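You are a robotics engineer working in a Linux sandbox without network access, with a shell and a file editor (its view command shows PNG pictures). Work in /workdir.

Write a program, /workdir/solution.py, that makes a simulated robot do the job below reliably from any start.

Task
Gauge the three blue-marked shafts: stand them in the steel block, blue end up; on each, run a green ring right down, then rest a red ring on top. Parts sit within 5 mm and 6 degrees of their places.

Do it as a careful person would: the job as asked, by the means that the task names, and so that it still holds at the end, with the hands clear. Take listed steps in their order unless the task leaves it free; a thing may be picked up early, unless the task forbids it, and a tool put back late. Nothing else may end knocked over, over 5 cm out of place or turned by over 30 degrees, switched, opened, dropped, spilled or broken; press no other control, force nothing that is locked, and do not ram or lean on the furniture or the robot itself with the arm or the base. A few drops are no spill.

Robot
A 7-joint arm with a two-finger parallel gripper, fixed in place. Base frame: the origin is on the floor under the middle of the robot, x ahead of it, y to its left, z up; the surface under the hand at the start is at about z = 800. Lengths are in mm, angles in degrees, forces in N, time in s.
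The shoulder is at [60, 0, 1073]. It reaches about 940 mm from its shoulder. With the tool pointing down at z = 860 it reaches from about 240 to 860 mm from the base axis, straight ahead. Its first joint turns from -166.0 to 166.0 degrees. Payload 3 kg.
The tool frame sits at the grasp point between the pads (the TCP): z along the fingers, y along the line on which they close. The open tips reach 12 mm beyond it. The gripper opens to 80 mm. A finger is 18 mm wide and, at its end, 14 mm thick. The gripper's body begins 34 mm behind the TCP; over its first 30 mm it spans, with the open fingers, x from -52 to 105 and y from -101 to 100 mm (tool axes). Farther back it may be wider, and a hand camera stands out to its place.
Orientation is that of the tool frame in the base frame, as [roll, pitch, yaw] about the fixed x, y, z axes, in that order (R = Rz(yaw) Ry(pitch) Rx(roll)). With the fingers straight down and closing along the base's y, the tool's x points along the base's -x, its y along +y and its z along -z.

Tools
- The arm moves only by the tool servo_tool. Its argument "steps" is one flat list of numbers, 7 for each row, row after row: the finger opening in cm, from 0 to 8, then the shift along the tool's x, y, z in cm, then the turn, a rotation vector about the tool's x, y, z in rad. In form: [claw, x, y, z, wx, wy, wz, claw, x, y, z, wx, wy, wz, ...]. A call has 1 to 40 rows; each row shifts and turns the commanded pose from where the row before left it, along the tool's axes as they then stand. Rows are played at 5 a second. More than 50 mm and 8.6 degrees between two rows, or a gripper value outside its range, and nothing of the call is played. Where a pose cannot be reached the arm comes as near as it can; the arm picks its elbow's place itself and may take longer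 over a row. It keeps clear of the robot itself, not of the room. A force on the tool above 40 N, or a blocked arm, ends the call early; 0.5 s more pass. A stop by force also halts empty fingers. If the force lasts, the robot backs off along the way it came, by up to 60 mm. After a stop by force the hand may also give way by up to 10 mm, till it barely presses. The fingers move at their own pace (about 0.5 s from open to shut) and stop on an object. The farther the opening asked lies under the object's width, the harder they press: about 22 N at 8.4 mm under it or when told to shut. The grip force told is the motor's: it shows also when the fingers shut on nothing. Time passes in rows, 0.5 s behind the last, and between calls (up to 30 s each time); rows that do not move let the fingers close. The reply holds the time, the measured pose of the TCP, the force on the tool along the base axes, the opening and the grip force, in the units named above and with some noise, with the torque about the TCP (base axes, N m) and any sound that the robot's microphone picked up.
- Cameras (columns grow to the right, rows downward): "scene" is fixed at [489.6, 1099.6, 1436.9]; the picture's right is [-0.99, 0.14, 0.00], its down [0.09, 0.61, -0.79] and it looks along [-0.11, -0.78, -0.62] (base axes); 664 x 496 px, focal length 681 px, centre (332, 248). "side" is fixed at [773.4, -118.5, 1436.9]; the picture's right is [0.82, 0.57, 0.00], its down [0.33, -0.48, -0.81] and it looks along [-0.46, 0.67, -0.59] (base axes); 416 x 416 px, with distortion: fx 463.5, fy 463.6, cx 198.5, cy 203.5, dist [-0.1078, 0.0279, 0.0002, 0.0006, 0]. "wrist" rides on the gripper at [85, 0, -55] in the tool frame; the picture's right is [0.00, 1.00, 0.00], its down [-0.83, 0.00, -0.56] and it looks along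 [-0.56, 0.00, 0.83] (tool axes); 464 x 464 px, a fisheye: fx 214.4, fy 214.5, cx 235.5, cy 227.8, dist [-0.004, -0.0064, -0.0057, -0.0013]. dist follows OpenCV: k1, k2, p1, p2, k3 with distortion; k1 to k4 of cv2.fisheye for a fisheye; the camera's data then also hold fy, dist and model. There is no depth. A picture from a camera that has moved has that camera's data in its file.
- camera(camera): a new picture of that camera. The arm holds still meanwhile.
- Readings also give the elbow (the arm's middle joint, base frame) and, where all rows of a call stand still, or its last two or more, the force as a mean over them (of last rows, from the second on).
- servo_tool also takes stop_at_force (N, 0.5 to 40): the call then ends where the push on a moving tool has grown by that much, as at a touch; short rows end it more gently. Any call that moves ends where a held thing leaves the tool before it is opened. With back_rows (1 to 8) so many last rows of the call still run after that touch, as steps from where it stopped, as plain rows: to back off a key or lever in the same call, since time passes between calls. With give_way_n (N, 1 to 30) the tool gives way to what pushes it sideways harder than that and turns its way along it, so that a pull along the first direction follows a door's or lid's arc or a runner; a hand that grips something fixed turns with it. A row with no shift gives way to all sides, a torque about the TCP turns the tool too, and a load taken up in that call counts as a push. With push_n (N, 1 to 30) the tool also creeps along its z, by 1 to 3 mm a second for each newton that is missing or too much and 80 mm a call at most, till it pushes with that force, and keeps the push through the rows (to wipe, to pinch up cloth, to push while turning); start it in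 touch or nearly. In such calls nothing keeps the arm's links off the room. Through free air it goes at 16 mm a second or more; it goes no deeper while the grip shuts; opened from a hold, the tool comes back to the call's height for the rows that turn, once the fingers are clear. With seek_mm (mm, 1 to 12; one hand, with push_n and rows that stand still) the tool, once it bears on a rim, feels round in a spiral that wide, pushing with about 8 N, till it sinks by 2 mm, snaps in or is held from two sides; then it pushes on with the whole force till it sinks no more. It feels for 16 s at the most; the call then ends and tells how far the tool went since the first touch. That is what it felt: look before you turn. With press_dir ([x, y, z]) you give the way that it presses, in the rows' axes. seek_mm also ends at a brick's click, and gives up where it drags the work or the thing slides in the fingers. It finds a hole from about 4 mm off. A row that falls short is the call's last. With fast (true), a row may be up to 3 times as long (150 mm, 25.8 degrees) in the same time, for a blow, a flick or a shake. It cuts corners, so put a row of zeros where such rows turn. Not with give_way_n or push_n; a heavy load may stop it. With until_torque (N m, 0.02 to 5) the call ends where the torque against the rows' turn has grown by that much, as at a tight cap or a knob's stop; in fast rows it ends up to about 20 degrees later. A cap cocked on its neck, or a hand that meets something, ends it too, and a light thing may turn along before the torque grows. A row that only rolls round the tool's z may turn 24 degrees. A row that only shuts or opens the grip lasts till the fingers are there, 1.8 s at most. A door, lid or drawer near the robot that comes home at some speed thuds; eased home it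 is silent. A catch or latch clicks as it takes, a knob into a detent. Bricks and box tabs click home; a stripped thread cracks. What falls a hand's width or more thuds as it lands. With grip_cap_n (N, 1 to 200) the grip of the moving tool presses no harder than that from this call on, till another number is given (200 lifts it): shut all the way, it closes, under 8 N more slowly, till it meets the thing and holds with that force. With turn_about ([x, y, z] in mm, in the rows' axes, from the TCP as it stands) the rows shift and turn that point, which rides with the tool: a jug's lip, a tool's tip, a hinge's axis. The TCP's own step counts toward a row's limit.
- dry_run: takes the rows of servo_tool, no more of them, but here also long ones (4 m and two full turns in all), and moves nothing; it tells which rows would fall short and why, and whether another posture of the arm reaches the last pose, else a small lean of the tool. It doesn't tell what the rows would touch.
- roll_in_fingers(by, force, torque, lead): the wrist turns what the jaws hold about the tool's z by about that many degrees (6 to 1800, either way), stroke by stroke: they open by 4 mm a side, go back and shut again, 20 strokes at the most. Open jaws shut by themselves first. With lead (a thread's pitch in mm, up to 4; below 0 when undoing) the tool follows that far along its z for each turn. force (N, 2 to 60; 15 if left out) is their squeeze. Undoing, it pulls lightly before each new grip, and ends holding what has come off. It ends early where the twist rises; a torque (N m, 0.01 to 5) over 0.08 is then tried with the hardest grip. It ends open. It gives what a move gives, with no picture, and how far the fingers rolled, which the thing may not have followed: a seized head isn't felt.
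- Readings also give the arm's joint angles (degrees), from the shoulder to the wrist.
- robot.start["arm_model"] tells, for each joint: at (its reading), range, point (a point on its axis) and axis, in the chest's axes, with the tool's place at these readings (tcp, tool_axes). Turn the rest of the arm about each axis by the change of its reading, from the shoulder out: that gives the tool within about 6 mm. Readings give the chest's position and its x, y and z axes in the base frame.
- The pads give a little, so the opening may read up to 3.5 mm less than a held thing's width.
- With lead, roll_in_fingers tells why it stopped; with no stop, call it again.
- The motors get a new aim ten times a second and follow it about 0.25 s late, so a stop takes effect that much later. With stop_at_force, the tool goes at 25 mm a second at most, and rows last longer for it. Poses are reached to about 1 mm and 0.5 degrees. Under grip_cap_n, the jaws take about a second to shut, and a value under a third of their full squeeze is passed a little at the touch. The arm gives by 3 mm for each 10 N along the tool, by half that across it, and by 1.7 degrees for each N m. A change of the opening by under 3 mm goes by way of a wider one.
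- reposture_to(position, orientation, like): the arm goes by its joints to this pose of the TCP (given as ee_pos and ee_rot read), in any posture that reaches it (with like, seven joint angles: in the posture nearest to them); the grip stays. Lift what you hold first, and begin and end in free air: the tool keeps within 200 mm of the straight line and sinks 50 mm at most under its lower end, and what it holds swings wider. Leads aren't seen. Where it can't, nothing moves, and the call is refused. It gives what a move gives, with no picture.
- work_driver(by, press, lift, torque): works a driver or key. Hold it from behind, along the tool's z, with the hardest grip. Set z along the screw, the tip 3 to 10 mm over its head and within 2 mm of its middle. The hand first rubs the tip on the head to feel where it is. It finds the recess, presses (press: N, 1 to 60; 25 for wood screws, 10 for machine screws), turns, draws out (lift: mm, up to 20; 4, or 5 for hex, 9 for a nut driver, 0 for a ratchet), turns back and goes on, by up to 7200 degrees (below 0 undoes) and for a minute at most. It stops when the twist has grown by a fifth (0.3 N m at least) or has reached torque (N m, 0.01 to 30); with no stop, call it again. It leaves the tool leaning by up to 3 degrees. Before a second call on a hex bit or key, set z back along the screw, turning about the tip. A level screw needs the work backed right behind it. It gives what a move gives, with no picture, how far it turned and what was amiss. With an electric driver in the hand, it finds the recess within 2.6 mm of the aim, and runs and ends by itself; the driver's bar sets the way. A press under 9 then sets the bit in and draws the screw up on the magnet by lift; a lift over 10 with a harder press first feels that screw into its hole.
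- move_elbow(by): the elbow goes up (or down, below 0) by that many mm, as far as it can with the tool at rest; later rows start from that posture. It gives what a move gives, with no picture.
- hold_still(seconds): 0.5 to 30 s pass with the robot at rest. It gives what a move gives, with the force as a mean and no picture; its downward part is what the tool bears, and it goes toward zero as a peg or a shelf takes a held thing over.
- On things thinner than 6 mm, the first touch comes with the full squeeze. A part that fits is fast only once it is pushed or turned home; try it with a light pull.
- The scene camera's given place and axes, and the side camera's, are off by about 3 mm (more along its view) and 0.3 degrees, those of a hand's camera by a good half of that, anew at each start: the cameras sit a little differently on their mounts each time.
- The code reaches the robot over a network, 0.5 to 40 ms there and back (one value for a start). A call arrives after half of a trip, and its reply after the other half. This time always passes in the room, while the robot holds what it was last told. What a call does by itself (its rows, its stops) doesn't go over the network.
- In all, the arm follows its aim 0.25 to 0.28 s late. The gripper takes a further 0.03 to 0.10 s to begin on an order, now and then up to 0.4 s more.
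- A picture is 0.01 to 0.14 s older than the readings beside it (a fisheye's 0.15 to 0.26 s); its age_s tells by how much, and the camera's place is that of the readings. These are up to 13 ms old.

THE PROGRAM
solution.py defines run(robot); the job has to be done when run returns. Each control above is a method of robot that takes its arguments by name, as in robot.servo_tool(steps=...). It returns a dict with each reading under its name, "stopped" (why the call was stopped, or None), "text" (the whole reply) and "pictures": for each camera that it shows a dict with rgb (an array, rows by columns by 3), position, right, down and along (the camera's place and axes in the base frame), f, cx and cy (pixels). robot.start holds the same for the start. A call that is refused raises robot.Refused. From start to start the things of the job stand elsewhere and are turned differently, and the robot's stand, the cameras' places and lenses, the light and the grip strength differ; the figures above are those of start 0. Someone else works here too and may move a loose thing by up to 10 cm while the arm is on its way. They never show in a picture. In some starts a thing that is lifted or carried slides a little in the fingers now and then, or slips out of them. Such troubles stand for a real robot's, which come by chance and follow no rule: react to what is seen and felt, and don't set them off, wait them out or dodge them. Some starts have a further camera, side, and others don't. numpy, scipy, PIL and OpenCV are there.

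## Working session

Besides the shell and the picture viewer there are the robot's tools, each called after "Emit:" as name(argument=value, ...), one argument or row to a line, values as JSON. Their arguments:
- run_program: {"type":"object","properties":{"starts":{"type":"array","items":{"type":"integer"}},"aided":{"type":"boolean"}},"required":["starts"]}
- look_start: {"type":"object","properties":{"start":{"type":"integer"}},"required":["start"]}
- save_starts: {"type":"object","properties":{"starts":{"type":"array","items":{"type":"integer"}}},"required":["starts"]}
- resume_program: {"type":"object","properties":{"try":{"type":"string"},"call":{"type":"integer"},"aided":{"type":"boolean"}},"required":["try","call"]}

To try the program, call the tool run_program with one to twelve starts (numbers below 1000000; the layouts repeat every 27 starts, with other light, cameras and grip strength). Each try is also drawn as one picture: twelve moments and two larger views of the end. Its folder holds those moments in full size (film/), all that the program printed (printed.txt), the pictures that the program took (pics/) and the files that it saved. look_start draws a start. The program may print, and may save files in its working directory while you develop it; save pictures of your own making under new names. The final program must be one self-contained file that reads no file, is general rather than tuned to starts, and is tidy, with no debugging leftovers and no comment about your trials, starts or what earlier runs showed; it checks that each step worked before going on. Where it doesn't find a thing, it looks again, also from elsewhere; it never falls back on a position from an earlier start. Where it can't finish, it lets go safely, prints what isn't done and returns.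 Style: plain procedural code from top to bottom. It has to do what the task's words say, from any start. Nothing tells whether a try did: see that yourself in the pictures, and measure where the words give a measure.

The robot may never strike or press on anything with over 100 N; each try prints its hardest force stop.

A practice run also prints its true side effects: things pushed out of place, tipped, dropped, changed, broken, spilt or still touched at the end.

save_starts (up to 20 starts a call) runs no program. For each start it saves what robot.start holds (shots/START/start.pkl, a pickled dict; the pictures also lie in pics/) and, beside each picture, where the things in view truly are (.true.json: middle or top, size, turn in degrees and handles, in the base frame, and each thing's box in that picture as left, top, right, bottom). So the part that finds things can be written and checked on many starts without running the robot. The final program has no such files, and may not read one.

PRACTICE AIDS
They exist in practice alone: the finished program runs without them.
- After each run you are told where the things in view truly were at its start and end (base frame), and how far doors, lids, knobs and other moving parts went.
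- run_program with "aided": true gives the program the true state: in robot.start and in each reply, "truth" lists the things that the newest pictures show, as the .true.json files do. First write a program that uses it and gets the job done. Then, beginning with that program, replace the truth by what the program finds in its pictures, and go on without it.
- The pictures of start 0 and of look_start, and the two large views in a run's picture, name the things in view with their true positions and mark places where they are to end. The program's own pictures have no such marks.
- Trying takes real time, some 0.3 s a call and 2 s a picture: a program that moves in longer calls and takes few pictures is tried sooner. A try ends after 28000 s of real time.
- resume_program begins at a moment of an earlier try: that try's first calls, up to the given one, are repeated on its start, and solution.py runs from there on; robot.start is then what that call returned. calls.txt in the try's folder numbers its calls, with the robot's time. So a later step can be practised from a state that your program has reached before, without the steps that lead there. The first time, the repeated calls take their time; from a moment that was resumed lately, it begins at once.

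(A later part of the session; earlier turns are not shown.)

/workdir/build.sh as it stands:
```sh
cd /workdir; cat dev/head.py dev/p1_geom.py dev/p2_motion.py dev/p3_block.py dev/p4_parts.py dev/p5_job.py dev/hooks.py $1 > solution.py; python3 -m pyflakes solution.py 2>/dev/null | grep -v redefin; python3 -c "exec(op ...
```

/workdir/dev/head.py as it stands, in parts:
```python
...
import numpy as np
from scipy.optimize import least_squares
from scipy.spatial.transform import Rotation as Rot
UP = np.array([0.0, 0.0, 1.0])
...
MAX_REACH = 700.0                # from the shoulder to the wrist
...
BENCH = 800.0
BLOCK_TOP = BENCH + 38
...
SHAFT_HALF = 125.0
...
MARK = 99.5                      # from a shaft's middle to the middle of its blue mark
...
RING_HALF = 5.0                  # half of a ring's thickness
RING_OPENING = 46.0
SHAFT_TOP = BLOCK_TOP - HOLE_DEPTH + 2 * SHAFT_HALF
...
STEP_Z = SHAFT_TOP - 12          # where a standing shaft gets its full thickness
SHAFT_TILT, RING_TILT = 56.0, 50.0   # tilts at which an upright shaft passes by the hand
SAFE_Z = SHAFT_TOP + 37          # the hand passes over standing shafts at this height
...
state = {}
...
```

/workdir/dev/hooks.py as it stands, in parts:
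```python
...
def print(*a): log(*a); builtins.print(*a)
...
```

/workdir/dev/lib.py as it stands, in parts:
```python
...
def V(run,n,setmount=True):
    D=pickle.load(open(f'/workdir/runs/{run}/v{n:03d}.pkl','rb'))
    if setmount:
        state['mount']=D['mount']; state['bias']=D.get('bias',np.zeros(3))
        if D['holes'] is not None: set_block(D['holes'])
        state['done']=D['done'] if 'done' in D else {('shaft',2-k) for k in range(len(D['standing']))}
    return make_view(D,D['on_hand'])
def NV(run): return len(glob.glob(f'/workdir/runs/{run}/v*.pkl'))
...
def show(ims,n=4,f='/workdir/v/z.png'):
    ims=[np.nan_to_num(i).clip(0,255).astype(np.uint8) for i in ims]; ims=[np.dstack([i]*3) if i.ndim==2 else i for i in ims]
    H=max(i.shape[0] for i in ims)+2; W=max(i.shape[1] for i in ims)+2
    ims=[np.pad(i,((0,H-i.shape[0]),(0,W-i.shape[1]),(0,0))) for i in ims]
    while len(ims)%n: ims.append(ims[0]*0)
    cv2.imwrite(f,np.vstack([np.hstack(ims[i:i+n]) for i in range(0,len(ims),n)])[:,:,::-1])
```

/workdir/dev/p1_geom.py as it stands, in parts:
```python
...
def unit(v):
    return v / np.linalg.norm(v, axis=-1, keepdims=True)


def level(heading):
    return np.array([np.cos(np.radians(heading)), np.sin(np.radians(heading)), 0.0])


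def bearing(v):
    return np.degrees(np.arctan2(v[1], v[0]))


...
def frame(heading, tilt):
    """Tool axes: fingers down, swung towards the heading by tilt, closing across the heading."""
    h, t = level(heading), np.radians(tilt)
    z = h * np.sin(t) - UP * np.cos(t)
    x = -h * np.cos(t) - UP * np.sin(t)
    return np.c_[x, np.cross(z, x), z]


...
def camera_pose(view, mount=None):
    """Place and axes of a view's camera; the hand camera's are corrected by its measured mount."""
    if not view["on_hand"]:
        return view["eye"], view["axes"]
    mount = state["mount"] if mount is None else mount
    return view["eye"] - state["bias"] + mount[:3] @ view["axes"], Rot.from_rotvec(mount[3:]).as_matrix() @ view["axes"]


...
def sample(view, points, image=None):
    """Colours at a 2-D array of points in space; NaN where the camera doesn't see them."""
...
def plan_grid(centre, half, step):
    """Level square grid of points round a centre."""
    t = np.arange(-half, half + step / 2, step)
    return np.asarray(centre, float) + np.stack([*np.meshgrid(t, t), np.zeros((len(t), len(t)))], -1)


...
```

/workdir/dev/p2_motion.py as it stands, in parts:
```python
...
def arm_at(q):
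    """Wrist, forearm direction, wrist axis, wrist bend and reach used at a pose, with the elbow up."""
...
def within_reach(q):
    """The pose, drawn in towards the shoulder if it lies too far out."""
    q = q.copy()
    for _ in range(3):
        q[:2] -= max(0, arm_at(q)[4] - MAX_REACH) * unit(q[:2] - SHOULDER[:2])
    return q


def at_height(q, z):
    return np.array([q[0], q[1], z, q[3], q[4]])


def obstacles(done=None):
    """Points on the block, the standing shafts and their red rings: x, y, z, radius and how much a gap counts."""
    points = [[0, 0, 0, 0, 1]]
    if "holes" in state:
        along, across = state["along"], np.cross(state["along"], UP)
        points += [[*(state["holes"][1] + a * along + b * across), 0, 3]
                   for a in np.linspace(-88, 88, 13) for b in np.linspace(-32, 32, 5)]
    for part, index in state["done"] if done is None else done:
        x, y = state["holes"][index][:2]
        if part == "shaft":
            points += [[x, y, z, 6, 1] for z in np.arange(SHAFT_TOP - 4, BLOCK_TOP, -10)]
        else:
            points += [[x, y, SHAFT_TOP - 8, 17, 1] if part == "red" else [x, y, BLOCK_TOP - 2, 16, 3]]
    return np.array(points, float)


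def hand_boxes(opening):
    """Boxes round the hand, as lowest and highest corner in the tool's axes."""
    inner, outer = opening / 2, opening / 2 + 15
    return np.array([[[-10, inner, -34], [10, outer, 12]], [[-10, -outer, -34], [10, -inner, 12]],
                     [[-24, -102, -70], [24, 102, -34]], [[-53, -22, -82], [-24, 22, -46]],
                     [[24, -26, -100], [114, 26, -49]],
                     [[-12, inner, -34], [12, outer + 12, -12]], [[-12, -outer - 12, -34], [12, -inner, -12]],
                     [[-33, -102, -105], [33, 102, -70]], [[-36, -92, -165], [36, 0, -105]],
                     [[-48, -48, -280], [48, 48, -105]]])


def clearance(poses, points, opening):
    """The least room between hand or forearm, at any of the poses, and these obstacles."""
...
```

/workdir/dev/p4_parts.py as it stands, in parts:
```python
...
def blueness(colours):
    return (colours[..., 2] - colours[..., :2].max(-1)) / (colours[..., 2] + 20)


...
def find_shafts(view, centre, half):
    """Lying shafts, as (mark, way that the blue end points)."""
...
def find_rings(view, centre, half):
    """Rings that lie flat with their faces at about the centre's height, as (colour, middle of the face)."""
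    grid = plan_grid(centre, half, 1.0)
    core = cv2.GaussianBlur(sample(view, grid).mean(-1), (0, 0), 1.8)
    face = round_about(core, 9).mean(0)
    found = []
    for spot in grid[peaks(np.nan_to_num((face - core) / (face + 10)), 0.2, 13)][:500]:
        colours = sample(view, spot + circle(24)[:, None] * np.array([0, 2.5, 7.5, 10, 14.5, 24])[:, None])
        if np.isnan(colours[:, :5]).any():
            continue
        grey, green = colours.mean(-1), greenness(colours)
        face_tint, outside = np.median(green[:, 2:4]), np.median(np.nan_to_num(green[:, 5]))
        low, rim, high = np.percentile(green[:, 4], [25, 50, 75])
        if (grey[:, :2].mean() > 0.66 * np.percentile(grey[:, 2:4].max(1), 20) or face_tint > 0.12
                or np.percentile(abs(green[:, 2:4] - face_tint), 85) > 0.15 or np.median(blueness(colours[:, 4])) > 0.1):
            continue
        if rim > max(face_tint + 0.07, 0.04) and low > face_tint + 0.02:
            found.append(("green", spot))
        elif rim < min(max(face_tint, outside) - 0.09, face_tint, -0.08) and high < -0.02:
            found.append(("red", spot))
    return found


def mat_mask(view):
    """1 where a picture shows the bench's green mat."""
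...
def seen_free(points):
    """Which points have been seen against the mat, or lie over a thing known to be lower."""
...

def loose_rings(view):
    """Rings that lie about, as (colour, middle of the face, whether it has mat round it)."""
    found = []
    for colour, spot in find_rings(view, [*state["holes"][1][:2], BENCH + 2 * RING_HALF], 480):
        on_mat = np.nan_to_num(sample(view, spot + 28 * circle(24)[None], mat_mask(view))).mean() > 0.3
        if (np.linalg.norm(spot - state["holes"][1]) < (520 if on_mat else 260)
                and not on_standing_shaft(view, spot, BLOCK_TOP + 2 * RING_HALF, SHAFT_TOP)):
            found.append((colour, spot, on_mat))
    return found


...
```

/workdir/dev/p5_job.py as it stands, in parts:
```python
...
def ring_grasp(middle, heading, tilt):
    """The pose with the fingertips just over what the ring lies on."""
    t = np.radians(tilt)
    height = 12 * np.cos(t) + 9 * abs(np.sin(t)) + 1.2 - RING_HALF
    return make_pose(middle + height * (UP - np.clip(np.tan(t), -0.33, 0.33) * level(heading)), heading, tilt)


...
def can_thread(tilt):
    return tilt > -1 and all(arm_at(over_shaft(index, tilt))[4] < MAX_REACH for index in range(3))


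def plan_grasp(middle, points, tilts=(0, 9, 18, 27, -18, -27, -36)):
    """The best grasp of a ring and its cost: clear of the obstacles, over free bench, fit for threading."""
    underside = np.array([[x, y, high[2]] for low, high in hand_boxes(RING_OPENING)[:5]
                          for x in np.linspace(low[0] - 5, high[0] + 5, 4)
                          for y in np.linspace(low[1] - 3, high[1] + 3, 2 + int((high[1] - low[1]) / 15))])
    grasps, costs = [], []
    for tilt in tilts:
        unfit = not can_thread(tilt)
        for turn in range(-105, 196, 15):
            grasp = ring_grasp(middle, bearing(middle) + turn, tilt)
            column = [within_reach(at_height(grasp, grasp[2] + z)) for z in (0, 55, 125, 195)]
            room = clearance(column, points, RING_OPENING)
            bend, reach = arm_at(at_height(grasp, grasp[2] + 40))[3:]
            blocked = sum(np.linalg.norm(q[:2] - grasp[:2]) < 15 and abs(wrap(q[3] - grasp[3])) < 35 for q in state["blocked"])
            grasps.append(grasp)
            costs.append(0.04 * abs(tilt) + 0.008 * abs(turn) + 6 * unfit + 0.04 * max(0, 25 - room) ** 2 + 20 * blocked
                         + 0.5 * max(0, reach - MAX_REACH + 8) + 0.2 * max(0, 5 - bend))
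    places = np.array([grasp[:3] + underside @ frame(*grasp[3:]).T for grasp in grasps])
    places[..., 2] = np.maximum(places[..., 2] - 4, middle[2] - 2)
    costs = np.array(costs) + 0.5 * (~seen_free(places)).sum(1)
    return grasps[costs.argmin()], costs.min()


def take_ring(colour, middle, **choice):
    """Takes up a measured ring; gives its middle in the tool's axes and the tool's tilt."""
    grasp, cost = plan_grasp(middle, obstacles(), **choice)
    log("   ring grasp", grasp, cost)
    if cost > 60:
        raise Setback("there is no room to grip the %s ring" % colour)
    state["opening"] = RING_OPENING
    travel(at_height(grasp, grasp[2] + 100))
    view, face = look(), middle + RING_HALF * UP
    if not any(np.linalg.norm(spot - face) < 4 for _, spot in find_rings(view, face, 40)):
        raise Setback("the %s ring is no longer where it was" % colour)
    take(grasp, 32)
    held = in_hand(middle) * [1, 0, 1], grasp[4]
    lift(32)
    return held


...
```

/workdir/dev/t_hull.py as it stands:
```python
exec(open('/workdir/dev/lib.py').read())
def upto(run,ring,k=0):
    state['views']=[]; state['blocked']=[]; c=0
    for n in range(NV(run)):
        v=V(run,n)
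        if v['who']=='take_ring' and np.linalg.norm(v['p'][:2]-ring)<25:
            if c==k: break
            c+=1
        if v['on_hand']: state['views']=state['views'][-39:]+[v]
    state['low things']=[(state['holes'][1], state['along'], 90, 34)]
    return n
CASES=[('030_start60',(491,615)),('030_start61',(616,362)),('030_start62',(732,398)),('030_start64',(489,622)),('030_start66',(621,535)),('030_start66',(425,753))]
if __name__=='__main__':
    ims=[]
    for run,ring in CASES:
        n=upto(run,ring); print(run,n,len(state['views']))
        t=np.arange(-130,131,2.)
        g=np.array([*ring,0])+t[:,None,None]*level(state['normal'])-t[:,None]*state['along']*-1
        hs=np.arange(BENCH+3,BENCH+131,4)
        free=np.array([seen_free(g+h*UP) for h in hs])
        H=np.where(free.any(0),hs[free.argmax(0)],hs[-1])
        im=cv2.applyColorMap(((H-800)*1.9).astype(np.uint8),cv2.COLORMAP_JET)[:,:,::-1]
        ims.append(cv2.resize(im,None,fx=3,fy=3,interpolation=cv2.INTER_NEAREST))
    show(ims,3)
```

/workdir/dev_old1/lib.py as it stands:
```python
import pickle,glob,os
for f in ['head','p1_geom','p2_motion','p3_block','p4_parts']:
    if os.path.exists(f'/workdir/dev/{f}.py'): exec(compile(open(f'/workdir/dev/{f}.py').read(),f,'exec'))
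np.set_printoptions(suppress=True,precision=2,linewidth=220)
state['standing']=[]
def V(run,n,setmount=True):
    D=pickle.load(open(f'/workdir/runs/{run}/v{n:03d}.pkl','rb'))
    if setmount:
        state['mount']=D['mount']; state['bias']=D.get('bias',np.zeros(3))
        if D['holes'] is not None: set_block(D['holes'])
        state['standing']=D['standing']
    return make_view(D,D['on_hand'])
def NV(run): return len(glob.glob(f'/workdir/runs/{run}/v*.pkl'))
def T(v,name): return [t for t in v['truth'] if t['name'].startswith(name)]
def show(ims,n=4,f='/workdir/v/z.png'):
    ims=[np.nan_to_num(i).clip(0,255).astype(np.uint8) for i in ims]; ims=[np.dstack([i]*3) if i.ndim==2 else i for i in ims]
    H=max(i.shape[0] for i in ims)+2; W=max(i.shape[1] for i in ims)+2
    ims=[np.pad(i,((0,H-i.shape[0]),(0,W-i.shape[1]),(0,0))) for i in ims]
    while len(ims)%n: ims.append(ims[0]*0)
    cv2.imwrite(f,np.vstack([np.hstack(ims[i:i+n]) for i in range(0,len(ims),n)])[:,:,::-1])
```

```bash
cd /workdir && cp -r dev dev_old2 && python3 - <<'EOF'
p=open('dev/head.py').read()
p=p.replace("from scipy.optimize","from scipy.ndimage import distance_transform_edt, grey_closing, map_coordinates\nfrom scipy.optimize")
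open('dev/head.py','w').write(p)

p=open('dev/p4_parts.py').read()
p=p.replace('''        if (grey[:, :2].mean() > 0.66 * np.percentile(grey[:, 2:4].max(1), 20) or face_tint > 0.12
                or np.percentile(abs(green[:, 2:4] - face_tint), 85) > 0.15 or np.median(blueness(colours[:, 4])) > 0.1):
            continue
        if rim > max(face_tint + 0.07, 0.04) and low > face_tint + 0.02:
            found.append(("green", spot))
        elif rim < min(max(face_tint, outside) - 0.09, face_tint, -0.08) and high < -0.02:
''','''        if (grey[:, :2].mean() > 0.66 * np.percentile(grey[:, 2:4].max(1), 20) or face_tint > 0.12
                or np.median(blueness(colours[:, 4])) > 0.1):
            continue
        if rim > max(face_tint + 0.07, 0.04) and low > face_tint + 0.02:
            if np.percentile(abs(green[:, 2:4].clip(0) - max(face_tint, 0)), 85) < 0.15:
                found.append(("green", spot))
        elif (rim < min(max(face_tint, outside) - 0.09, face_tint, -0.08) and high < -0.02
              and np.percentile(abs(green[:, 2:4] - face_tint), 85) < 0.2):
''')
a=p.index("def loose_rings")
p=p[:a]+'''def room_near(middle, half=150, step=3):
    """Gives a function that tells how far points are from whatever may stand round a ring's place.

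    What hides the mat is taken to be as high as the pictures allow, up to TALLEST.
    """
    grid, heights = plan_grid([*middle[:2], BENCH], half, step), np.arange(step / 2, 2 * TALLEST, step)
    top, hidden = np.zeros(grid.shape[:2]), np.linalg.norm(grid - [*middle[:2], BENCH], axis=-1) > 20
    for z in heights[heights < TALLEST]:
        if hidden.any():
            hidden[hidden] = ~seen_free(grid[None, hidden] + z * UP)[0]
        top[hidden] = z + step / 2
    top = grey_closing(top, 5)
    for _, spot in find_rings(state["views"][-1], [*middle[:2], BENCH + 2 * RING_HALF], 80):
        if np.linalg.norm((spot - middle)[:2]) > 25:
            top = np.maximum(top, 12 * (np.linalg.norm((grid - spot)[..., :2], axis=-1) < 17))
    under = abs(grid - state["holes"][1]) if False else grid - state["holes"][1]
    top[(abs(under @ state["along"]) < 96) & (abs(under @ level(state["normal"])) < 40)] = 0
    top[top <= middle[2] - RING_HALF - BENCH + step] = 0
    solid = heights[:, None, None] < top
    solid[0, 0, 0] = True
    field = step * np.where(solid, 0.5 - distance_transform_edt(solid), distance_transform_edt(~solid) - 0.5)
    origin = grid[0, 0] + step / 2 * UP
    return lambda points: map_coordinates(field, np.moveaxis((points - origin) / step, -1, 0)[::-1], order=1, mode="nearest")


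'''.replace('abs(grid - state["holes"][1]) if False else ','')+p[a:]
open('dev/p4_parts.py','w').write(p)

p=open('dev/head.py').read()
p=p.replace("SHAFT_TILT, RING","TALLEST = 80.0                   # height allowed for things on the bench that were not measured\nSHAFT_TILT, RING")
open('dev/head.py','w').write(p)

p=open('dev/p5_job.py').read()
a=p.index("def plan_grasp"); b=p.index("def take_ring")
p=p[:a]+'''def hand_skin(opening):
    """Points all over the fingers and the lower part of the hand, in the tool's axes."""
    points = []
    for low, high in hand_boxes(opening)[:7]:
        box = np.stack(np.meshgrid(*[np.linspace(a, b, 2 + int((b - a) / 7)) for a, b in zip(low, high)]), -1).reshape(-1, 3)
        points.append(box[((box == low) | (box == high)).any(1)])
    return np.vstack(points)


def plan_grasp(middle, points, room_at, tilts=(0, 5, 9, 14, 18, 22, 27, -9, -18, -27, -36)):
    """The best grasp of a ring and its cost: clear of the obstacles and of the things near by, fit for threading."""
    skin, options = hand_skin(RING_OPENING), []
    for tilt in tilts:
        unfit = not can_thread(tilt)
        for turn in range(-105, 196, 5):
            grasp = ring_grasp(middle, bearing(middle) + turn, tilt)
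            places = grasp[:3] + skin @ frame(*grasp[3:]).T
            room, low = room_at(places), places[:, 2] < middle[2] + 20
            blocked = sum(np.linalg.norm((q - grasp) / [15, 15, 60, 12, 8]) < 1 for q in state["blocked"])
            options.append((0.04 * abs(tilt) + 0.008 * abs(turn) + 6 * unfit + 25 * blocked + 0.08 * max(0, 12 - room.min()) ** 2
                            + 0.6 * max(0, 6 - room[low].min()) ** 2, grasp))
    best = None, np.inf
    for cost, grasp in sorted(options, key=lambda option: option[0]):
        if cost < best[1]:
            column = [within_reach(at_height(grasp, grasp[2] + z)) for z in (0, 55, 125, 195)]
            bend, reach = arm_at(at_height(grasp, grasp[2] + 40))[3:]
            cost += (0.04 * max(0, 25 - clearance(column, points, RING_OPENING)) ** 2
                     + 0.5 * max(0, reach - MAX_REACH + 8) + 0.2 * max(0, 5 - bend))
            best = min(best, (grasp, cost), key=lambda plan: plan[1])
    return best


'''+p[b:]
open('dev/p5_job.py','w').write(p)
EOF
cat > dev/t_plan.py <<'EOF'
__name__='x'
exec(open('/workdir/dev/t_hull.py').read())
import sys,time
def true_room(g,v,ring):
    P=g[:3]+hand_skin(46)@frame(*g[3:]).T
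    d=P-state['holes'][1]*[1,1,0]; L=np.c_[d@level(state['normal']),d@state['along'],d[:,2]]
    out={}
    for name,(u0,u1,v0,v1,z) in dict(crate=(76,266,-60,240,875),blue=(76,266,245,545,875),roll=(105,145,-290,-160,868),motor=(150,230,-300,-160,890),plate=(72,240,-325,-130,820),block=(-32,32,-88,88,838),comb=(-90,38,297,440,822)).items():
        b=np.maximum([u0,v0,0]-L,L-[u1,v1,z]); out[name]=(np.linalg.norm(b.clip(0),axis=1)+b.max(1).clip(None,0)).min()
    for t in v['truth']:
        if 'ring' in t['name'] and np.linalg.norm(np.array(t['centre'][:2])-ring[:2])>20 and t['centre'][2]<820:
            b=np.c_[np.linalg.norm(P[:,:2]-t['centre'][:2],axis=1)-16,P[:,2]-810]; out['ring']=min(out.get('ring',99),(np.linalg.norm(b.clip(0),axis=1)+b.max(1).clip(None,0)).min())
    return {k:int(round(x)) for k,x in out.items() if x<12}
for run in sorted(os.path.basename(r) for a in sys.argv[1:] for r in glob.glob('/workdir/runs/'+a)):
    state['views']=[]; did=[]; lows=None
    for n in range(NV(run)):
        v=V(run,n)
        if v['who']=='lookout' and lows is None:
            lows=state['low things']=[(state['holes'][1], state['along'], 90, 34)]+[(m - MARK * w + 7 * UP, w, SHAFT_HALF, 22) for m,w in find_shafts(v,state['holes'][1],480)]
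        if v['who']=='take_ring':
            t=min([t for t in v['truth'] if 'ring' in t['name']],key=lambda t:np.linalg.norm(np.array(t['centre'][:2])-v['p'][:2]))
            m=np.array(t['centre'],float); key=(tuple(m),len(state['done'])>0)
            if key not in did:
                did.append(key); t0=time.time(); F=room_near(m); t1=time.time(); g,c=plan_grasp(m,obstacles(),F); t2=time.time()
                d=m-state['holes'][1]; tr=true_room(g,v,m)
                if c>4 or tr: print(run,n,t['name'][0],len(state['done']),(round(d@level(state['normal'])),round(d@state['along'])),'head %.0f tilt %.0f cost %.1f'%(g[3]-state['normal'],g[4],c),tr,'%.1f %.1fs'%(t1-t0,t2-t1))
        if v['on_hand'] and v['who'] not in ('take','place_ring','run_down','stand_shaft'): state['views']=state['views'][-39:]+[v]
EOF
python3 dev/t_plan.py '030*' '020*'
```

```text
020_start2 28 g 3 (-19, 146) head -27 tilt 5 cost 0.5 {'block': 9} 0.9 2.5s
020_start34 9 r 0 (44, -150) head 0 tilt 18 cost 16.4 {'block': 2} 0.6 1.5s
020_start34 20 r 0 (-16, -150) head -16 tilt 0 cost 0.0 {'block': 9} 0.8 0.6s
020_start34 53 g 4 (-83, 169) head 14 tilt 0 cost 0.0 {'block': 10} 1.0 0.9s
020_start44 35 g 3 (-6, 173) head -32 tilt 0 cost 0.3 {'crate': 9, 'blue': 7, 'block': 9} 1.3 1.7s
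020_start44 49 g 5 (-22, 262) head 75 tilt 0 cost 1.0 {'crate': -1, 'blue': -7, 'comb': 11} 1.0 0.7s
020_start44 56 r 6 (-41, -190) head -22 tilt 5 cost 0.2 {'block': 8} 0.6 0.7s
020_start44 64 r 6 (16, -149) head -38 tilt 14 cost 18.5 {'crate': 5, 'block': 4} 1.3 7.6s
020_start51 63 r 6 (-171, -154) head -46 tilt -36 cost 58.2 {} 1.5 0.8s
020_start51 96 r 8 (22, -167) head 30 tilt 27 cost 10.6 {} 1.1 4.1s
030_start60 9 g 0 (34, 167) head -29 tilt 27 cost 2.2 {'crate': 1, 'blue': -9, 'block': 7} 0.5 1.3s
030_start60 13 r 0 (29, -178) head -33 tilt 18 cost 1.9 {'block': 10} 0.5 1.0s
030_start60 38 g 3 (34, 167) head -29 tilt 27 cost 3.3 {'crate': 1, 'blue': -9, 'block': 7} 1.2 2.0s
030_start60 77 g 5 (-46, 238) head 33 tilt 0 cost 0.2 {'comb': 11} 1.2 0.9s
030_start61 9 r 0 (-16, -150) head -16 tilt 0 cost 0.0 {'block': 9} 0.4 0.5s
030_start61 14 r 0 (43, -150) head 0 tilt 18 cost 15.9 {'block': 2} 0.8 1.6s
030_start61 50 g 4 (-83, 169) head 14 tilt 0 cost 0.0 {'block': 10} 0.7 0.6s
030_start62 9 r 0 (52, -156) head 4 tilt 27 cost 25.1 {'plate': 7, 'block': -3} 0.4 1.1s
030_start62 43 g 4 (9, 157) head -34 tilt 14 cost 0.9 {'crate': -1, 'blue': 9} 1.3 3.1s
030_start62 50 g 5 (-58, 182) head 9 tilt 0 cost 0.0 {'block': 9} 1.0 0.9s
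030_start62 73 r 8 (52, -156) head -21 tilt 22 cost 34.3 {'crate': -2, 'plate': 1, 'block': 5} 0.9 1.9s
030_start63 9 r 0 (28, -144) head -50 tilt 9 cost 5.4 {'crate': -7, 'plate': 8, 'block': 7} 0.4 1.1s
030_start63 48 g 5 (4, 204) head 24 tilt 14 cost 0.6 {'block': 10} 1.2 0.9s
030_start64 29 g 3 (-13, 174) head 47 tilt 5 cost 2.7 {'crate': 1, 'block': 9} 1.1 1.1s
030_start64 33 g 3 (-18, 124) head -57 tilt 18 cost 1.5 {'crate': 4, 'ring': 11} 0.9 1.0s
030_start64 44 g 4 (14, 254) head 37 tilt 22 cost 9.6 {'crate': -5, 'comb': 7} 1.3 0.6s
030_start65 28 g 3 (25, 173) head -31 tilt 18 cost 1.0 {'crate': 1, 'blue': -9} 1.2 1.7s
030_start66 15 r 0 (20, -131) head -49 tilt 9 cost 4.0 {'crate': -9, 'block': 6} 0.8 3.2s
030_start66 54 g 4 (35, 161) head -29 tilt 27 cost 10.1 {'crate': -3, 'blue': -6, 'block': 7} 1.6 3.0s
030_start66 64 g 4 (6, 254) head 42 tilt 27 cost 4.1 {'crate': 0, 'comb': 8} 1.4 0.8s
030_start67 28 g 3 (-6, 148) head -34 tilt 5 cost 0.6 {'crate': 9, 'block': 11} 1.2 2.5s
030_start67 49 r 6 (-14, -171) head 22 tilt 5 cost 0.4 {'block': 12} 0.9 2.0s
030_start67 55 r 7 (-148, 122) head 48 tilt -36 cost 9.7 {'block': 8} 1.4 0.7s
```

```bash
cd /workdir && cat > dev/t_hull2.py <<'EOF'
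__name__='x'
exec(open('/workdir/dev/t_hull.py').read())
ims=[]
for run,ring in [('030_start60',(491,615)),('030_start63',(636,532)),('030_start66',(621,535)),('030_start64',(452,698)),('020_start44',None),('030_start62',(732,398))]:
    if ring is None: run,ring='030_start65',(445,506)
    n=upto(run,ring); m=np.array([*ring,805.]); F=room_near(m)
    t=np.arange(-120,120,.6); u,w=level(state['normal']),state['along']
    g=m+t[:,None,None]*u+t[:,None]*w
    f=F(g*[1,1,0]+865*UP); im=np.dstack([(f<0)*200,(F(g*[1,1,0]+803*UP)<0)*120,f*0]).astype(np.uint8)
    d=g-state['holes'][1]; U,W=d@u,d@w
    for (u0,u1,v0,v1) in [(76,266,-60,240),(76,266,245,545),(72,240,-325,-130)]:
        b=np.maximum(np.maximum(u0-U,U-u1),np.maximum(v0-W,W-v1)); im[abs(b)<.5]=255
    ims.append(im)
    v=state['views'][-1]; ims.append(sample(v,g*[1,1,0]+875*UP)); 
    for (u0,u1,v0,v1) in [(76,266,-60,240),(76,266,245,545)]:
        b=np.maximum(np.maximum(u0-U,U-u1),np.maximum(v0-W,W-v1)); ims[-1][abs(b)<.4]=255
show(ims,4)
EOF
python3 dev/t_hull2.py
```

```text
(no output)
```

View /workdir/v/z.png

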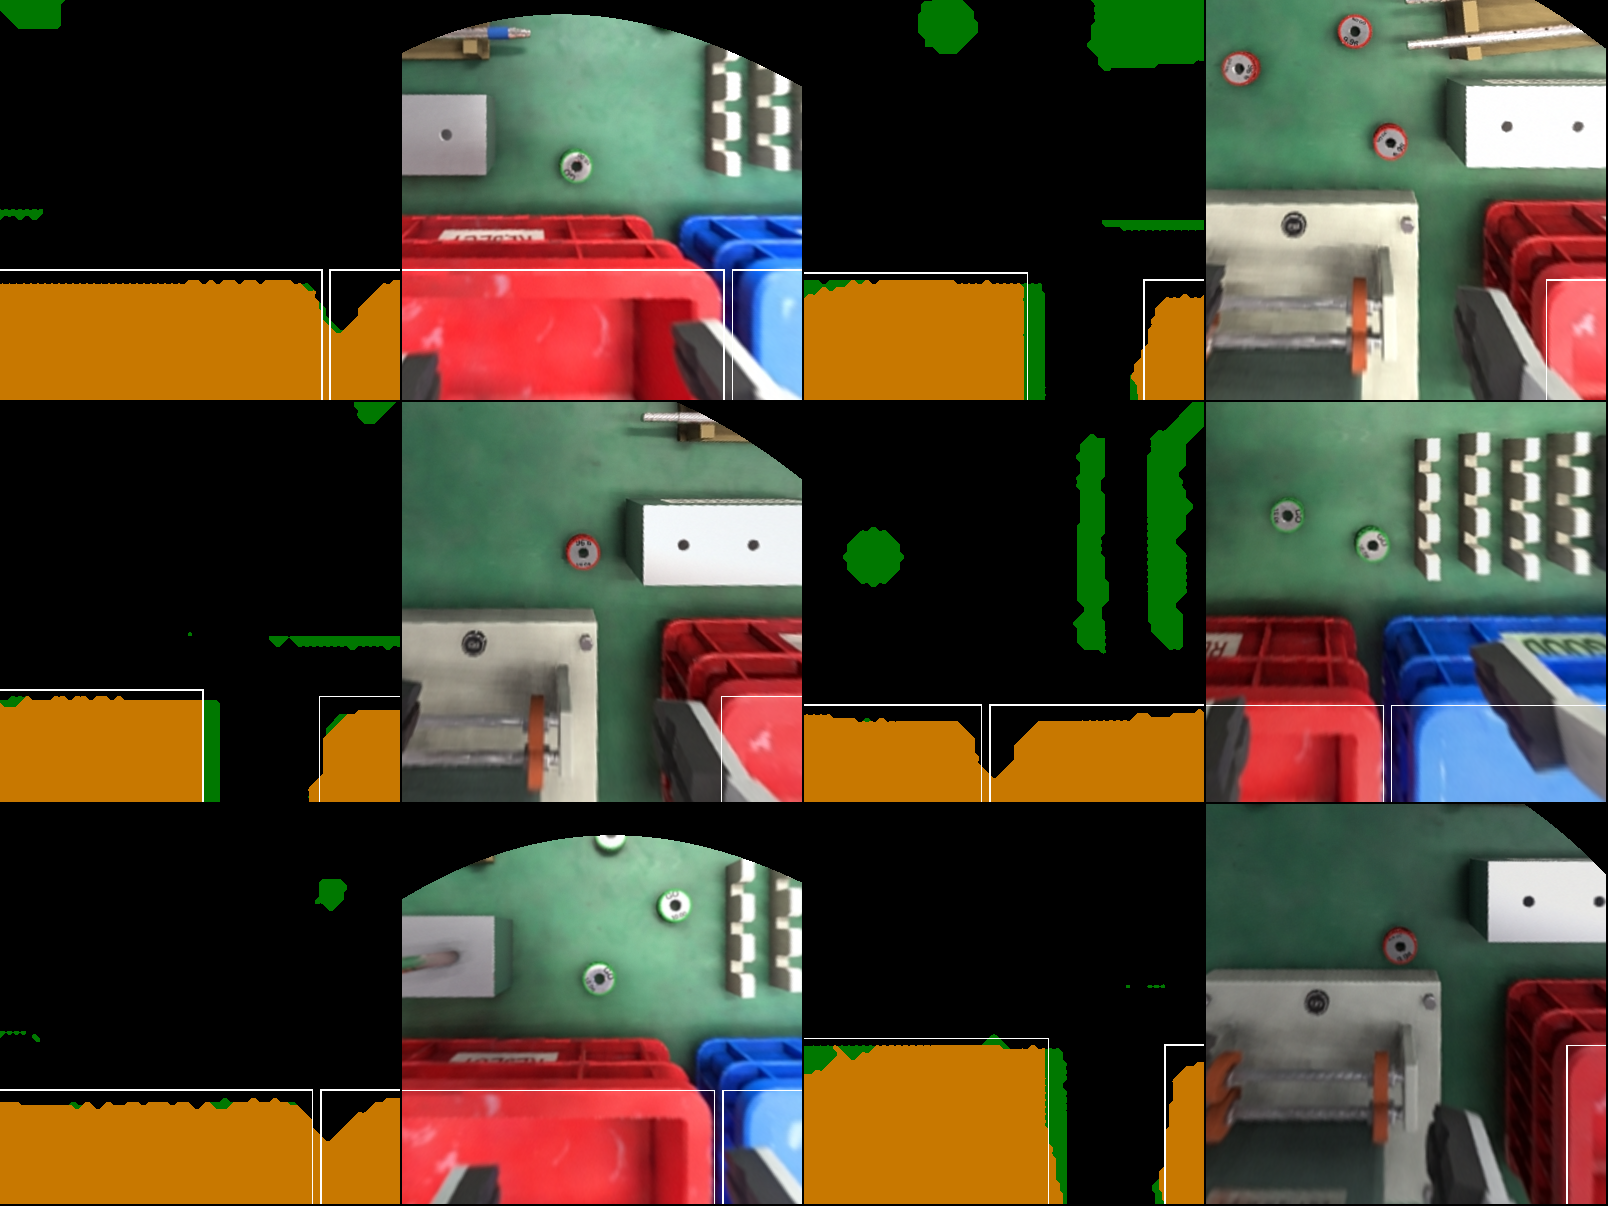

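```bash
cd /workdir && python3 - <<'EOF'
p=open('dev/p4_parts.py').read()
p=p.replace('''    solid = heights[:, None, None] < top
    solid[0, 0, 0] = True
''','''    rim = cv2.dilate(top, cv2.getStructuringElement(cv2.MORPH_ELLIPSE, (1 + 2 * round(OVERHANG / step),) * 2))
    solid = np.array([z < (top if z < TALLEST / 2 else rim) for z in heights])
    solid[0, 0, 0] = True
''')
open('dev/p4_parts.py','w').write(p)
p=open('dev/head.py').read()
p=p.replace("TALLEST = 80.0                   # height allowed for things on the bench that were not measured","TALLEST, OVERHANG = 80.0, 9.0    # allowed for things on the bench that were not measured")
open('dev/head.py','w').write(p)
p=open('dev/p2_motion.py').read()
p=p.replace("def obstacles(done=None):","def obstacles(done=None, trust=3):").replace("b * across), 0, 3]","b * across), 0, trust]").replace("BLOCK_TOP - 2, 16, 3]","BLOCK_TOP - 2, 16, trust]")
p=p.replace("for a in np.linspace(-88, 88, 13) for b in np.linspace(-32, 32, 5)]","for a in np.linspace(-88, 88, 17) for b in np.linspace(-32, 32, 7)]")
open('dev/p2_motion.py','w').write(p)
p=open('dev/p5_job.py').read()
p=p.replace("def plan_grasp(middle, points, room_at, tilts","def plan_grasp(middle, room_at, done=None, tilts")
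p=p.replace("skin, options = hand_skin(RING_OPENING), []","skin, points, options = hand_skin(RING_OPENING), obstacles(done, 7), []")
p=p.replace('''            room, low = room_at(places), places[:, 2] < middle[2] + 20
''','''            room, danger = room_at(places), np.interp(places[:, 2] - BENCH, [10, 50, TALLEST], [70, 30, 8])
            risk = (danger * (1 - room / 9).clip(0, 1) ** 2 - room.clip(None, 0)).max()
''')
p=p.replace(''' + 25 * blocked + 0.08 * max(0, 12 - room.min()) ** 2
                            + 0.6 * max(0, 6 - room[low].min()) ** 2, grasp))''',''' + 25 * blocked + risk, grasp))''')
open('dev/p5_job.py','w').write(p)
t=open('dev/t_plan.py').read()
t=t.replace("plan_grasp(m,obstacles(),F)","plan_grasp(m,F)").replace("plate=(72,240,-325,-130,820)","plate=(76,240,-325,-120,820)")
t=t.replace("""        b=np.maximum([u0,v0,0]-L,L-[u1,v1,z]); out""","""        b=np.maximum([u0,v0,0]-L,L-[u1,v1,z])
        if name in('crate','blue'): q=b[:,:2]+20; b=np.c_[np.linalg.norm(q.clip(0),axis=1)+q.max(1).clip(None,0)-20,b[:,2]]
        out""")
open('dev/t_plan.py','w').write(t)
EOF
python3 dev/t_plan.py '030*' '020*'
```

```text
020_start2 28 g 3 (-19, 146) head -27 tilt 5 cost 0.5 {'block': 9} 1.1 2.3s
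020_start34 9 r 0 (44, -150) head 0 tilt 18 cost 17.5 {'block': 2} 0.6 0.8s
020_start34 20 r 0 (-16, -150) head -16 tilt 0 cost 0.0 {'block': 9} 0.8 0.7s
020_start34 53 g 4 (-83, 169) head 14 tilt 0 cost 0.0 {'block': 10} 0.7 0.8s
020_start44 35 g 3 (-6, 173) head -32 tilt 0 cost 0.3 {'block': 9} 1.2 1.4s
020_start44 49 g 5 (-22, 262) head 55 tilt 22 cost 3.6 {'crate': 11, 'comb': 5} 1.1 0.7s
020_start44 56 r 6 (-41, -190) head -22 tilt 5 cost 0.2 {'block': 8} 0.7 1.2s
020_start44 64 r 6 (16, -149) head -38 tilt 14 cost 18.5 {'block': 4} 1.1 3.8s
020_start51 63 r 6 (-171, -154) head 134 tilt 22 cost 51.8 {} 1.6 0.9s
020_start51 96 r 8 (22, -167) head 20 tilt 27 cost 22.9 {'block': 7} 1.0 3.5s
030_start60 9 g 0 (34, 167) head -24 tilt 27 cost 2.9 {'blue': -1, 'block': 4} 0.6 1.5s
030_start60 13 r 0 (29, -178) head -8 tilt 18 cost 2.6 {'block': 2} 0.7 1.2s
030_start60 38 g 3 (34, 167) head -24 tilt 27 cost 9.2 {'blue': -1, 'block': 4} 1.2 1.8s
030_start60 77 g 5 (-46, 238) head 8 tilt 0 cost 0.0 {'comb': 9} 1.3 1.0s
030_start61 9 r 0 (-16, -150) head -16 tilt 0 cost 0.0 {'block': 9} 0.6 1.0s
030_start61 14 r 0 (43, -150) head 0 tilt 18 cost 17.5 {'block': 2} 0.6 1.2s
030_start61 50 g 4 (-83, 169) head 14 tilt 0 cost 0.0 {'block': 10} 0.9 1.0s
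030_start62 9 r 0 (52, -156) head -1 tilt 22 cost 19.1 {'block': 0} 0.7 1.4s
030_start62 50 g 5 (-58, 182) head 9 tilt 0 cost 0.0 {'block': 9} 1.0 1.1s
030_start62 73 r 8 (52, -156) head -16 tilt 22 cost 43.3 {'crate': 3, 'plate': 4, 'block': 0} 1.5 3.4s
030_start63 9 r 0 (28, -144) head -10 tilt 18 cost 4.3 {'block': 2} 0.6 1.0s
030_start63 48 g 5 (4, 204) head 19 tilt 14 cost 0.6 {'block': 9} 1.2 0.9s
030_start64 29 g 3 (-13, 174) head 37 tilt 0 cost 9.8 {'crate': 8, 'block': 9, 'ring': 8} 1.0 1.0s
030_start64 33 g 3 (-18, 124) head -52 tilt 22 cost 2.2 {'crate': 10, 'block': 9, 'ring': 8} 0.9 1.1s
030_start64 44 g 4 (14, 254) head 37 tilt 22 cost 33.3 {'crate': -5, 'comb': 7} 1.2 1.0s
030_start65 28 g 3 (25, 173) head -26 tilt 27 cost 2.6 {'blue': 4, 'block': 10, 'ring': 7} 1.2 1.8s
030_start66 15 r 0 (20, -131) head 26 tilt 27 cost 17.4 {'block': -2} 0.9 4.1s
030_start66 54 g 4 (35, 161) head 151 tilt -36 cost 11.0 {'crate': 9, 'blue': 0, 'block': 6} 1.6 2.4s
030_start66 64 g 4 (6, 254) head 37 tilt 27 cost 16.1 {'crate': 7, 'comb': 6} 1.6 1.2s
030_start67 28 g 3 (-6, 148) head -34 tilt 9 cost 0.8 {'crate': 12} 1.1 2.3s
030_start67 49 r 6 (-14, -171) head 22 tilt 5 cost 0.4 {'block': 12} 0.9 1.4s
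030_start67 55 r 7 (-148, 122) head 43 tilt -36 cost 16.0 {'block': 10} 1.0 0.6s
```

```bash
cd /workdir && python3 - <<'EOF'
p=open('dev/p2_motion.py').read()
p=p.replace("def obstacles(done=None, trust=3):","def obstacles(done=None):").replace("0, trust]","0, 3]").replace("16, trust]","16, 3]")
p=p.replace("for a in np.linspace(-88, 88, 17) for b in np.linspace(-32, 32, 7)]","for a in np.linspace(-88, 88, 13) for b in np.linspace(-32, 32, 5)]")
p=p.replace('''def hand_boxes(opening):''','''def beyond_block(points):
    """How far points lie outside the block."""
    axes = np.c_[state["along"], level(state["normal"]), UP]
    beyond = abs((points - state["holes"][1] * [1, 1, 0]) @ axes) - [88, 32, BLOCK_TOP]
    return np.linalg.norm(beyond.clip(0), axis=-1) + beyond.max(-1).clip(None, 0)


def hand_boxes(opening):''')
open('dev/p2_motion.py','w').write(p)
p=open('dev/head.py').read()
p=p.replace("RING_OPENING = 46.0","RING_OPENING = 42.0").replace("80.0, 9.0  ","80.0, 9.0  ")
open('dev/head.py','w').write(p)
p=open('dev/p4_parts.py').read()
p=p.replace('''    under = grid - state["holes"][1]
    top[(abs(under @ state["along"]) < 96) & (abs(under @ level(state["normal"])) < 40)] = 0
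    top[top <= middle[2] - RING_HALF - BENCH + step] = 0
    rim = cv2.dilate(top, cv2.getStructuringElement(cv2.MORPH_ELLIPSE, (1 + 2 * round(OVERHANG / step),) * 2))
''','''    top[(beyond_block(grid) < 12) | (top <= middle[2] - RING_HALF - BENCH + step)] = 0
    disc = cv2.getStructuringElement(cv2.MORPH_ELLIPSE, (1 + 2 * round(OVERHANG / step),) * 2)
    rim = cv2.erode(cv2.dilate(top, disc, iterations=4), disc, iterations=3)
''')
p=p.replace('''def room_near(''','''def note_low_things(view):
    """Notes where nothing tall stands though no mat shows: along the lying shafts and in front of the bench."""
    for mark, way in find_shafts(view, state["holes"][1], 480):
        state["low things"].append((mark - MARK * way + 7 * UP, way, SHAFT_HALF, 22))
    ahead, grid = level(state["normal"]), plan_grid([*state["holes"][1][:2], BENCH], 320, 4)
    mat = grid[sample(view, grid, mat_mask(view)) > 0.8]
    if len(mat):
        edge = np.percentile((mat - state["holes"][1]) @ ahead, 1)
        state["low things"].append((grid.mean((0, 1)) + (edge - 200) * ahead, state["along"], 800, 205))


def room_near(''')
open('dev/p4_parts.py','w').write(p)
p=open('dev/p5_job.py').read()
p=p.replace("skin, points, options = hand_skin(RING_OPENING), obstacles(done, 7), []","skin, points, options = hand_skin(RING_OPENING), obstacles(done), []\n    tall = points[points[:, 4] == 1]")
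p=p.replace('''            risk = (danger * (1 - room / 9).clip(0, 1) ** 2 - room.clip(None, 0)).max()
''','''            risk = ((danger * (1 - room / 8).clip(0, 1) ** 2 - room.clip(None, 0)).max()
                    + 2.5 * max(0, 3.5 - beyond_block(places).min()) ** 2)
''')
p=p.replace('''            cost += (0.04 * max(0, 25 - clearance(column, points, RING_OPENING)) ** 2
''','''            room = clearance(column, tall, RING_OPENING)
            cost += (0.04 * max(0, 25 - room) ** 2 + 200 * (room < 4)
''')
open('dev/p5_job.py','w').write(p)
t=open('dev/t_plan.py').read()
t=t.replace("hand_skin(46)","hand_skin(RING_OPENING)")
t=t.replace("""[(state['holes'][1], state['along'], 90, 34)]+[(m - MARK * w + 7 * UP, w, SHAFT_HALF, 22) for m,w in find_shafts(v,state['holes'][1],480)]""","""[(state['holes'][1], state['along'], 90, 34)]; note_low_things(v)""")
t=t.replace("if c>4 or tr:","if c>4 or min(tr.values(),default=99)<7:")
open('dev/t_plan.py','w').write(t)
EOF
python3 dev/t_plan.py '030*' '020*'
```

```text
020_start34 9 r 0 (44, -150) head 0 tilt 18 cost 21.0 {'block': 2} 0.7 1.2s
020_start44 49 g 5 (-22, 262) head 55 tilt 22 cost 1.3 {'crate': 11, 'comb': 6} 1.1 1.4s
020_start44 64 r 6 (16, -149) head -123 tilt -36 cost 59.9 {'roll': 5, 'plate': 10} 1.3 9.0s
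020_start51 96 r 8 (22, -167) head 25 tilt 27 cost 25.5 {'block': 10} 1.3 2.7s
030_start60 9 g 0 (34, 167) head 1 tilt 18 cost 4.9 {'crate': 8, 'block': 2} 0.8 1.5s
030_start60 13 r 0 (29, -178) head -8 tilt 18 cost 5.5 {'block': 2} 0.8 1.2s
030_start60 38 g 3 (34, 167) head 156 tilt -36 cost 11.8 {'blue': 5, 'block': 4} 1.2 1.2s
030_start61 14 r 0 (43, -150) head -5 tilt 18 cost 21.0 {'block': 2} 0.6 1.0s
030_start62 9 r 0 (52, -156) head -21 tilt 22 cost 22.8 {'crate': 3, 'plate': 2, 'block': 5} 0.6 1.4s
030_start62 73 r 8 (52, -156) head -21 tilt 22 cost 37.6 {'crate': 3, 'plate': 2, 'block': 5} 1.4 1.8s
030_start63 9 r 0 (28, -144) head -10 tilt 18 cost 4.9 {'block': 2} 0.7 1.2s
030_start64 29 g 3 (-13, 174) head -48 tilt 18 cost 7.1 {'crate': 11, 'ring': 8} 1.1 1.3s
030_start64 44 g 4 (14, 254) head 32 tilt 27 cost 28.8 {'crate': 5, 'comb': 7} 1.3 1.4s
030_start65 28 g 3 (25, 173) head -26 tilt 27 cost 1.8 {'blue': 4, 'block': 10, 'ring': 7} 1.2 1.5s
030_start66 15 r 0 (20, -131) head -44 tilt 9 cost 34.5 {'crate': -3, 'block': 5} 0.7 1.4s
030_start66 54 g 4 (35, 161) head 151 tilt -36 cost 19.5 {'crate': 9, 'blue': 0, 'block': 6} 1.6 1.9s
030_start66 64 g 4 (6, 254) head 37 tilt 22 cost 13.2 {'crate': 4, 'comb': 8} 1.5 1.5s
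```

```bash
cd /workdir && cat > dev/t_sgbm.py <<'EOF'
__name__='x'
exec(open('/workdir/dev/t_hull.py').read())
def surface(a,b,middle,half=170,step=0.75):
    ea,eb=camera_pose(a)[0],camera_pose(b)[0]
    right=unit((eb-ea)*[1,1,0]); base=(eb-ea)@right; down=np.cross(UP,right)
    z0=BENCH-10; nd=16*int(np.ceil(base*125/(ea[2]-z0-125)/step/16)); nd=min(nd,192)
    tx=np.arange(-half-nd*step,half+60,step); ty=np.arange(-half,half+80,step)
    ahead=np.sign(down@(middle-ea))
    grid=np.array([*middle[:2],z0])+tx[:,None]*right+ty[:,None,None]*down*ahead
    A,B=[np.nan_to_num(sample(v,grid)).clip(0,255).astype(np.uint8) for v in (a,b)]
    d=cv2.StereoSGBM_create(0,nd,7,P1=8*3*49,P2=48*3*49,disp12MaxDiff=2,uniquenessRatio=10,speckleWindowSize=200,speckleRange=2,mode=cv2.STEREO_SGBM_MODE_HH).compute(A,B)/16*step
    ok=(d>0)&(A.sum(-1)>12)
    share=(d/(d+base))[...,None]
    P=grid+share*(ea-grid)
    return P,ok,A
ims=[]
for run,ring in [('030_start60',(491,615)),('030_start63',(636,532)),('030_start66',(621,535)),('030_start64',(452,698)),('030_start65',(445,506)),('030_start62',(732,398))]:
    n=upto(run,ring); m=np.array([*ring,805.]); a,b=state['views'][-2:]
    import time; t0=time.time(); P,ok,A=surface(a,b,m); print(time.time()-t0,A.shape)
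    u,w=level(state['normal']),state['along']
    H=np.full((100,100),790.); Q=P[ok]; i=((Q-m)@u/3+50).astype(int); j=((Q-m)@w/3+50).astype(int); k=(i>=0)&(i<100)&(j>=0)&(j<100)
    np.maximum.at(H,(i[k],j[k]),Q[k,2])
    col=lambda h:cv2.applyColorMap(((h-790).clip(0,120)*2.1).astype(np.uint8),cv2.COLORMAP_JET)[:,:,::-1]
    im=cv2.resize(col(H)*(H>790)[...,None].astype(np.uint8),(400,400),interpolation=cv2.INTER_NEAREST)
    t=np.arange(-150,150,.75); g=m+t[:,None,None]*u+t[:,None]*w; d=g-state['holes'][1]; U,W=d@u,d@w
    for (u0,u1,v0,v1) in [(76,266,-60,240),(76,266,245,545),(76,240,-325,-120)]:
        e=np.maximum(np.maximum(u0-U,U-u1),np.maximum(v0-W,W-v1)); im[abs(e)<.5]=255
    ims+= [cv2.resize(A,(400,400)),im]
show(ims,4)
EOF
python3 dev/t_sgbm.py
```

```text
0.7630841732025146 (560, 694, 3)
0.8036649227142334 (560, 694, 3)
0.7865099906921387 (560, 694, 3)
0.9788703918457031 (560, 678, 3)
0.8626384735107422 (560, 694, 3)
0.8155813217163086 (560, 694, 3)
```

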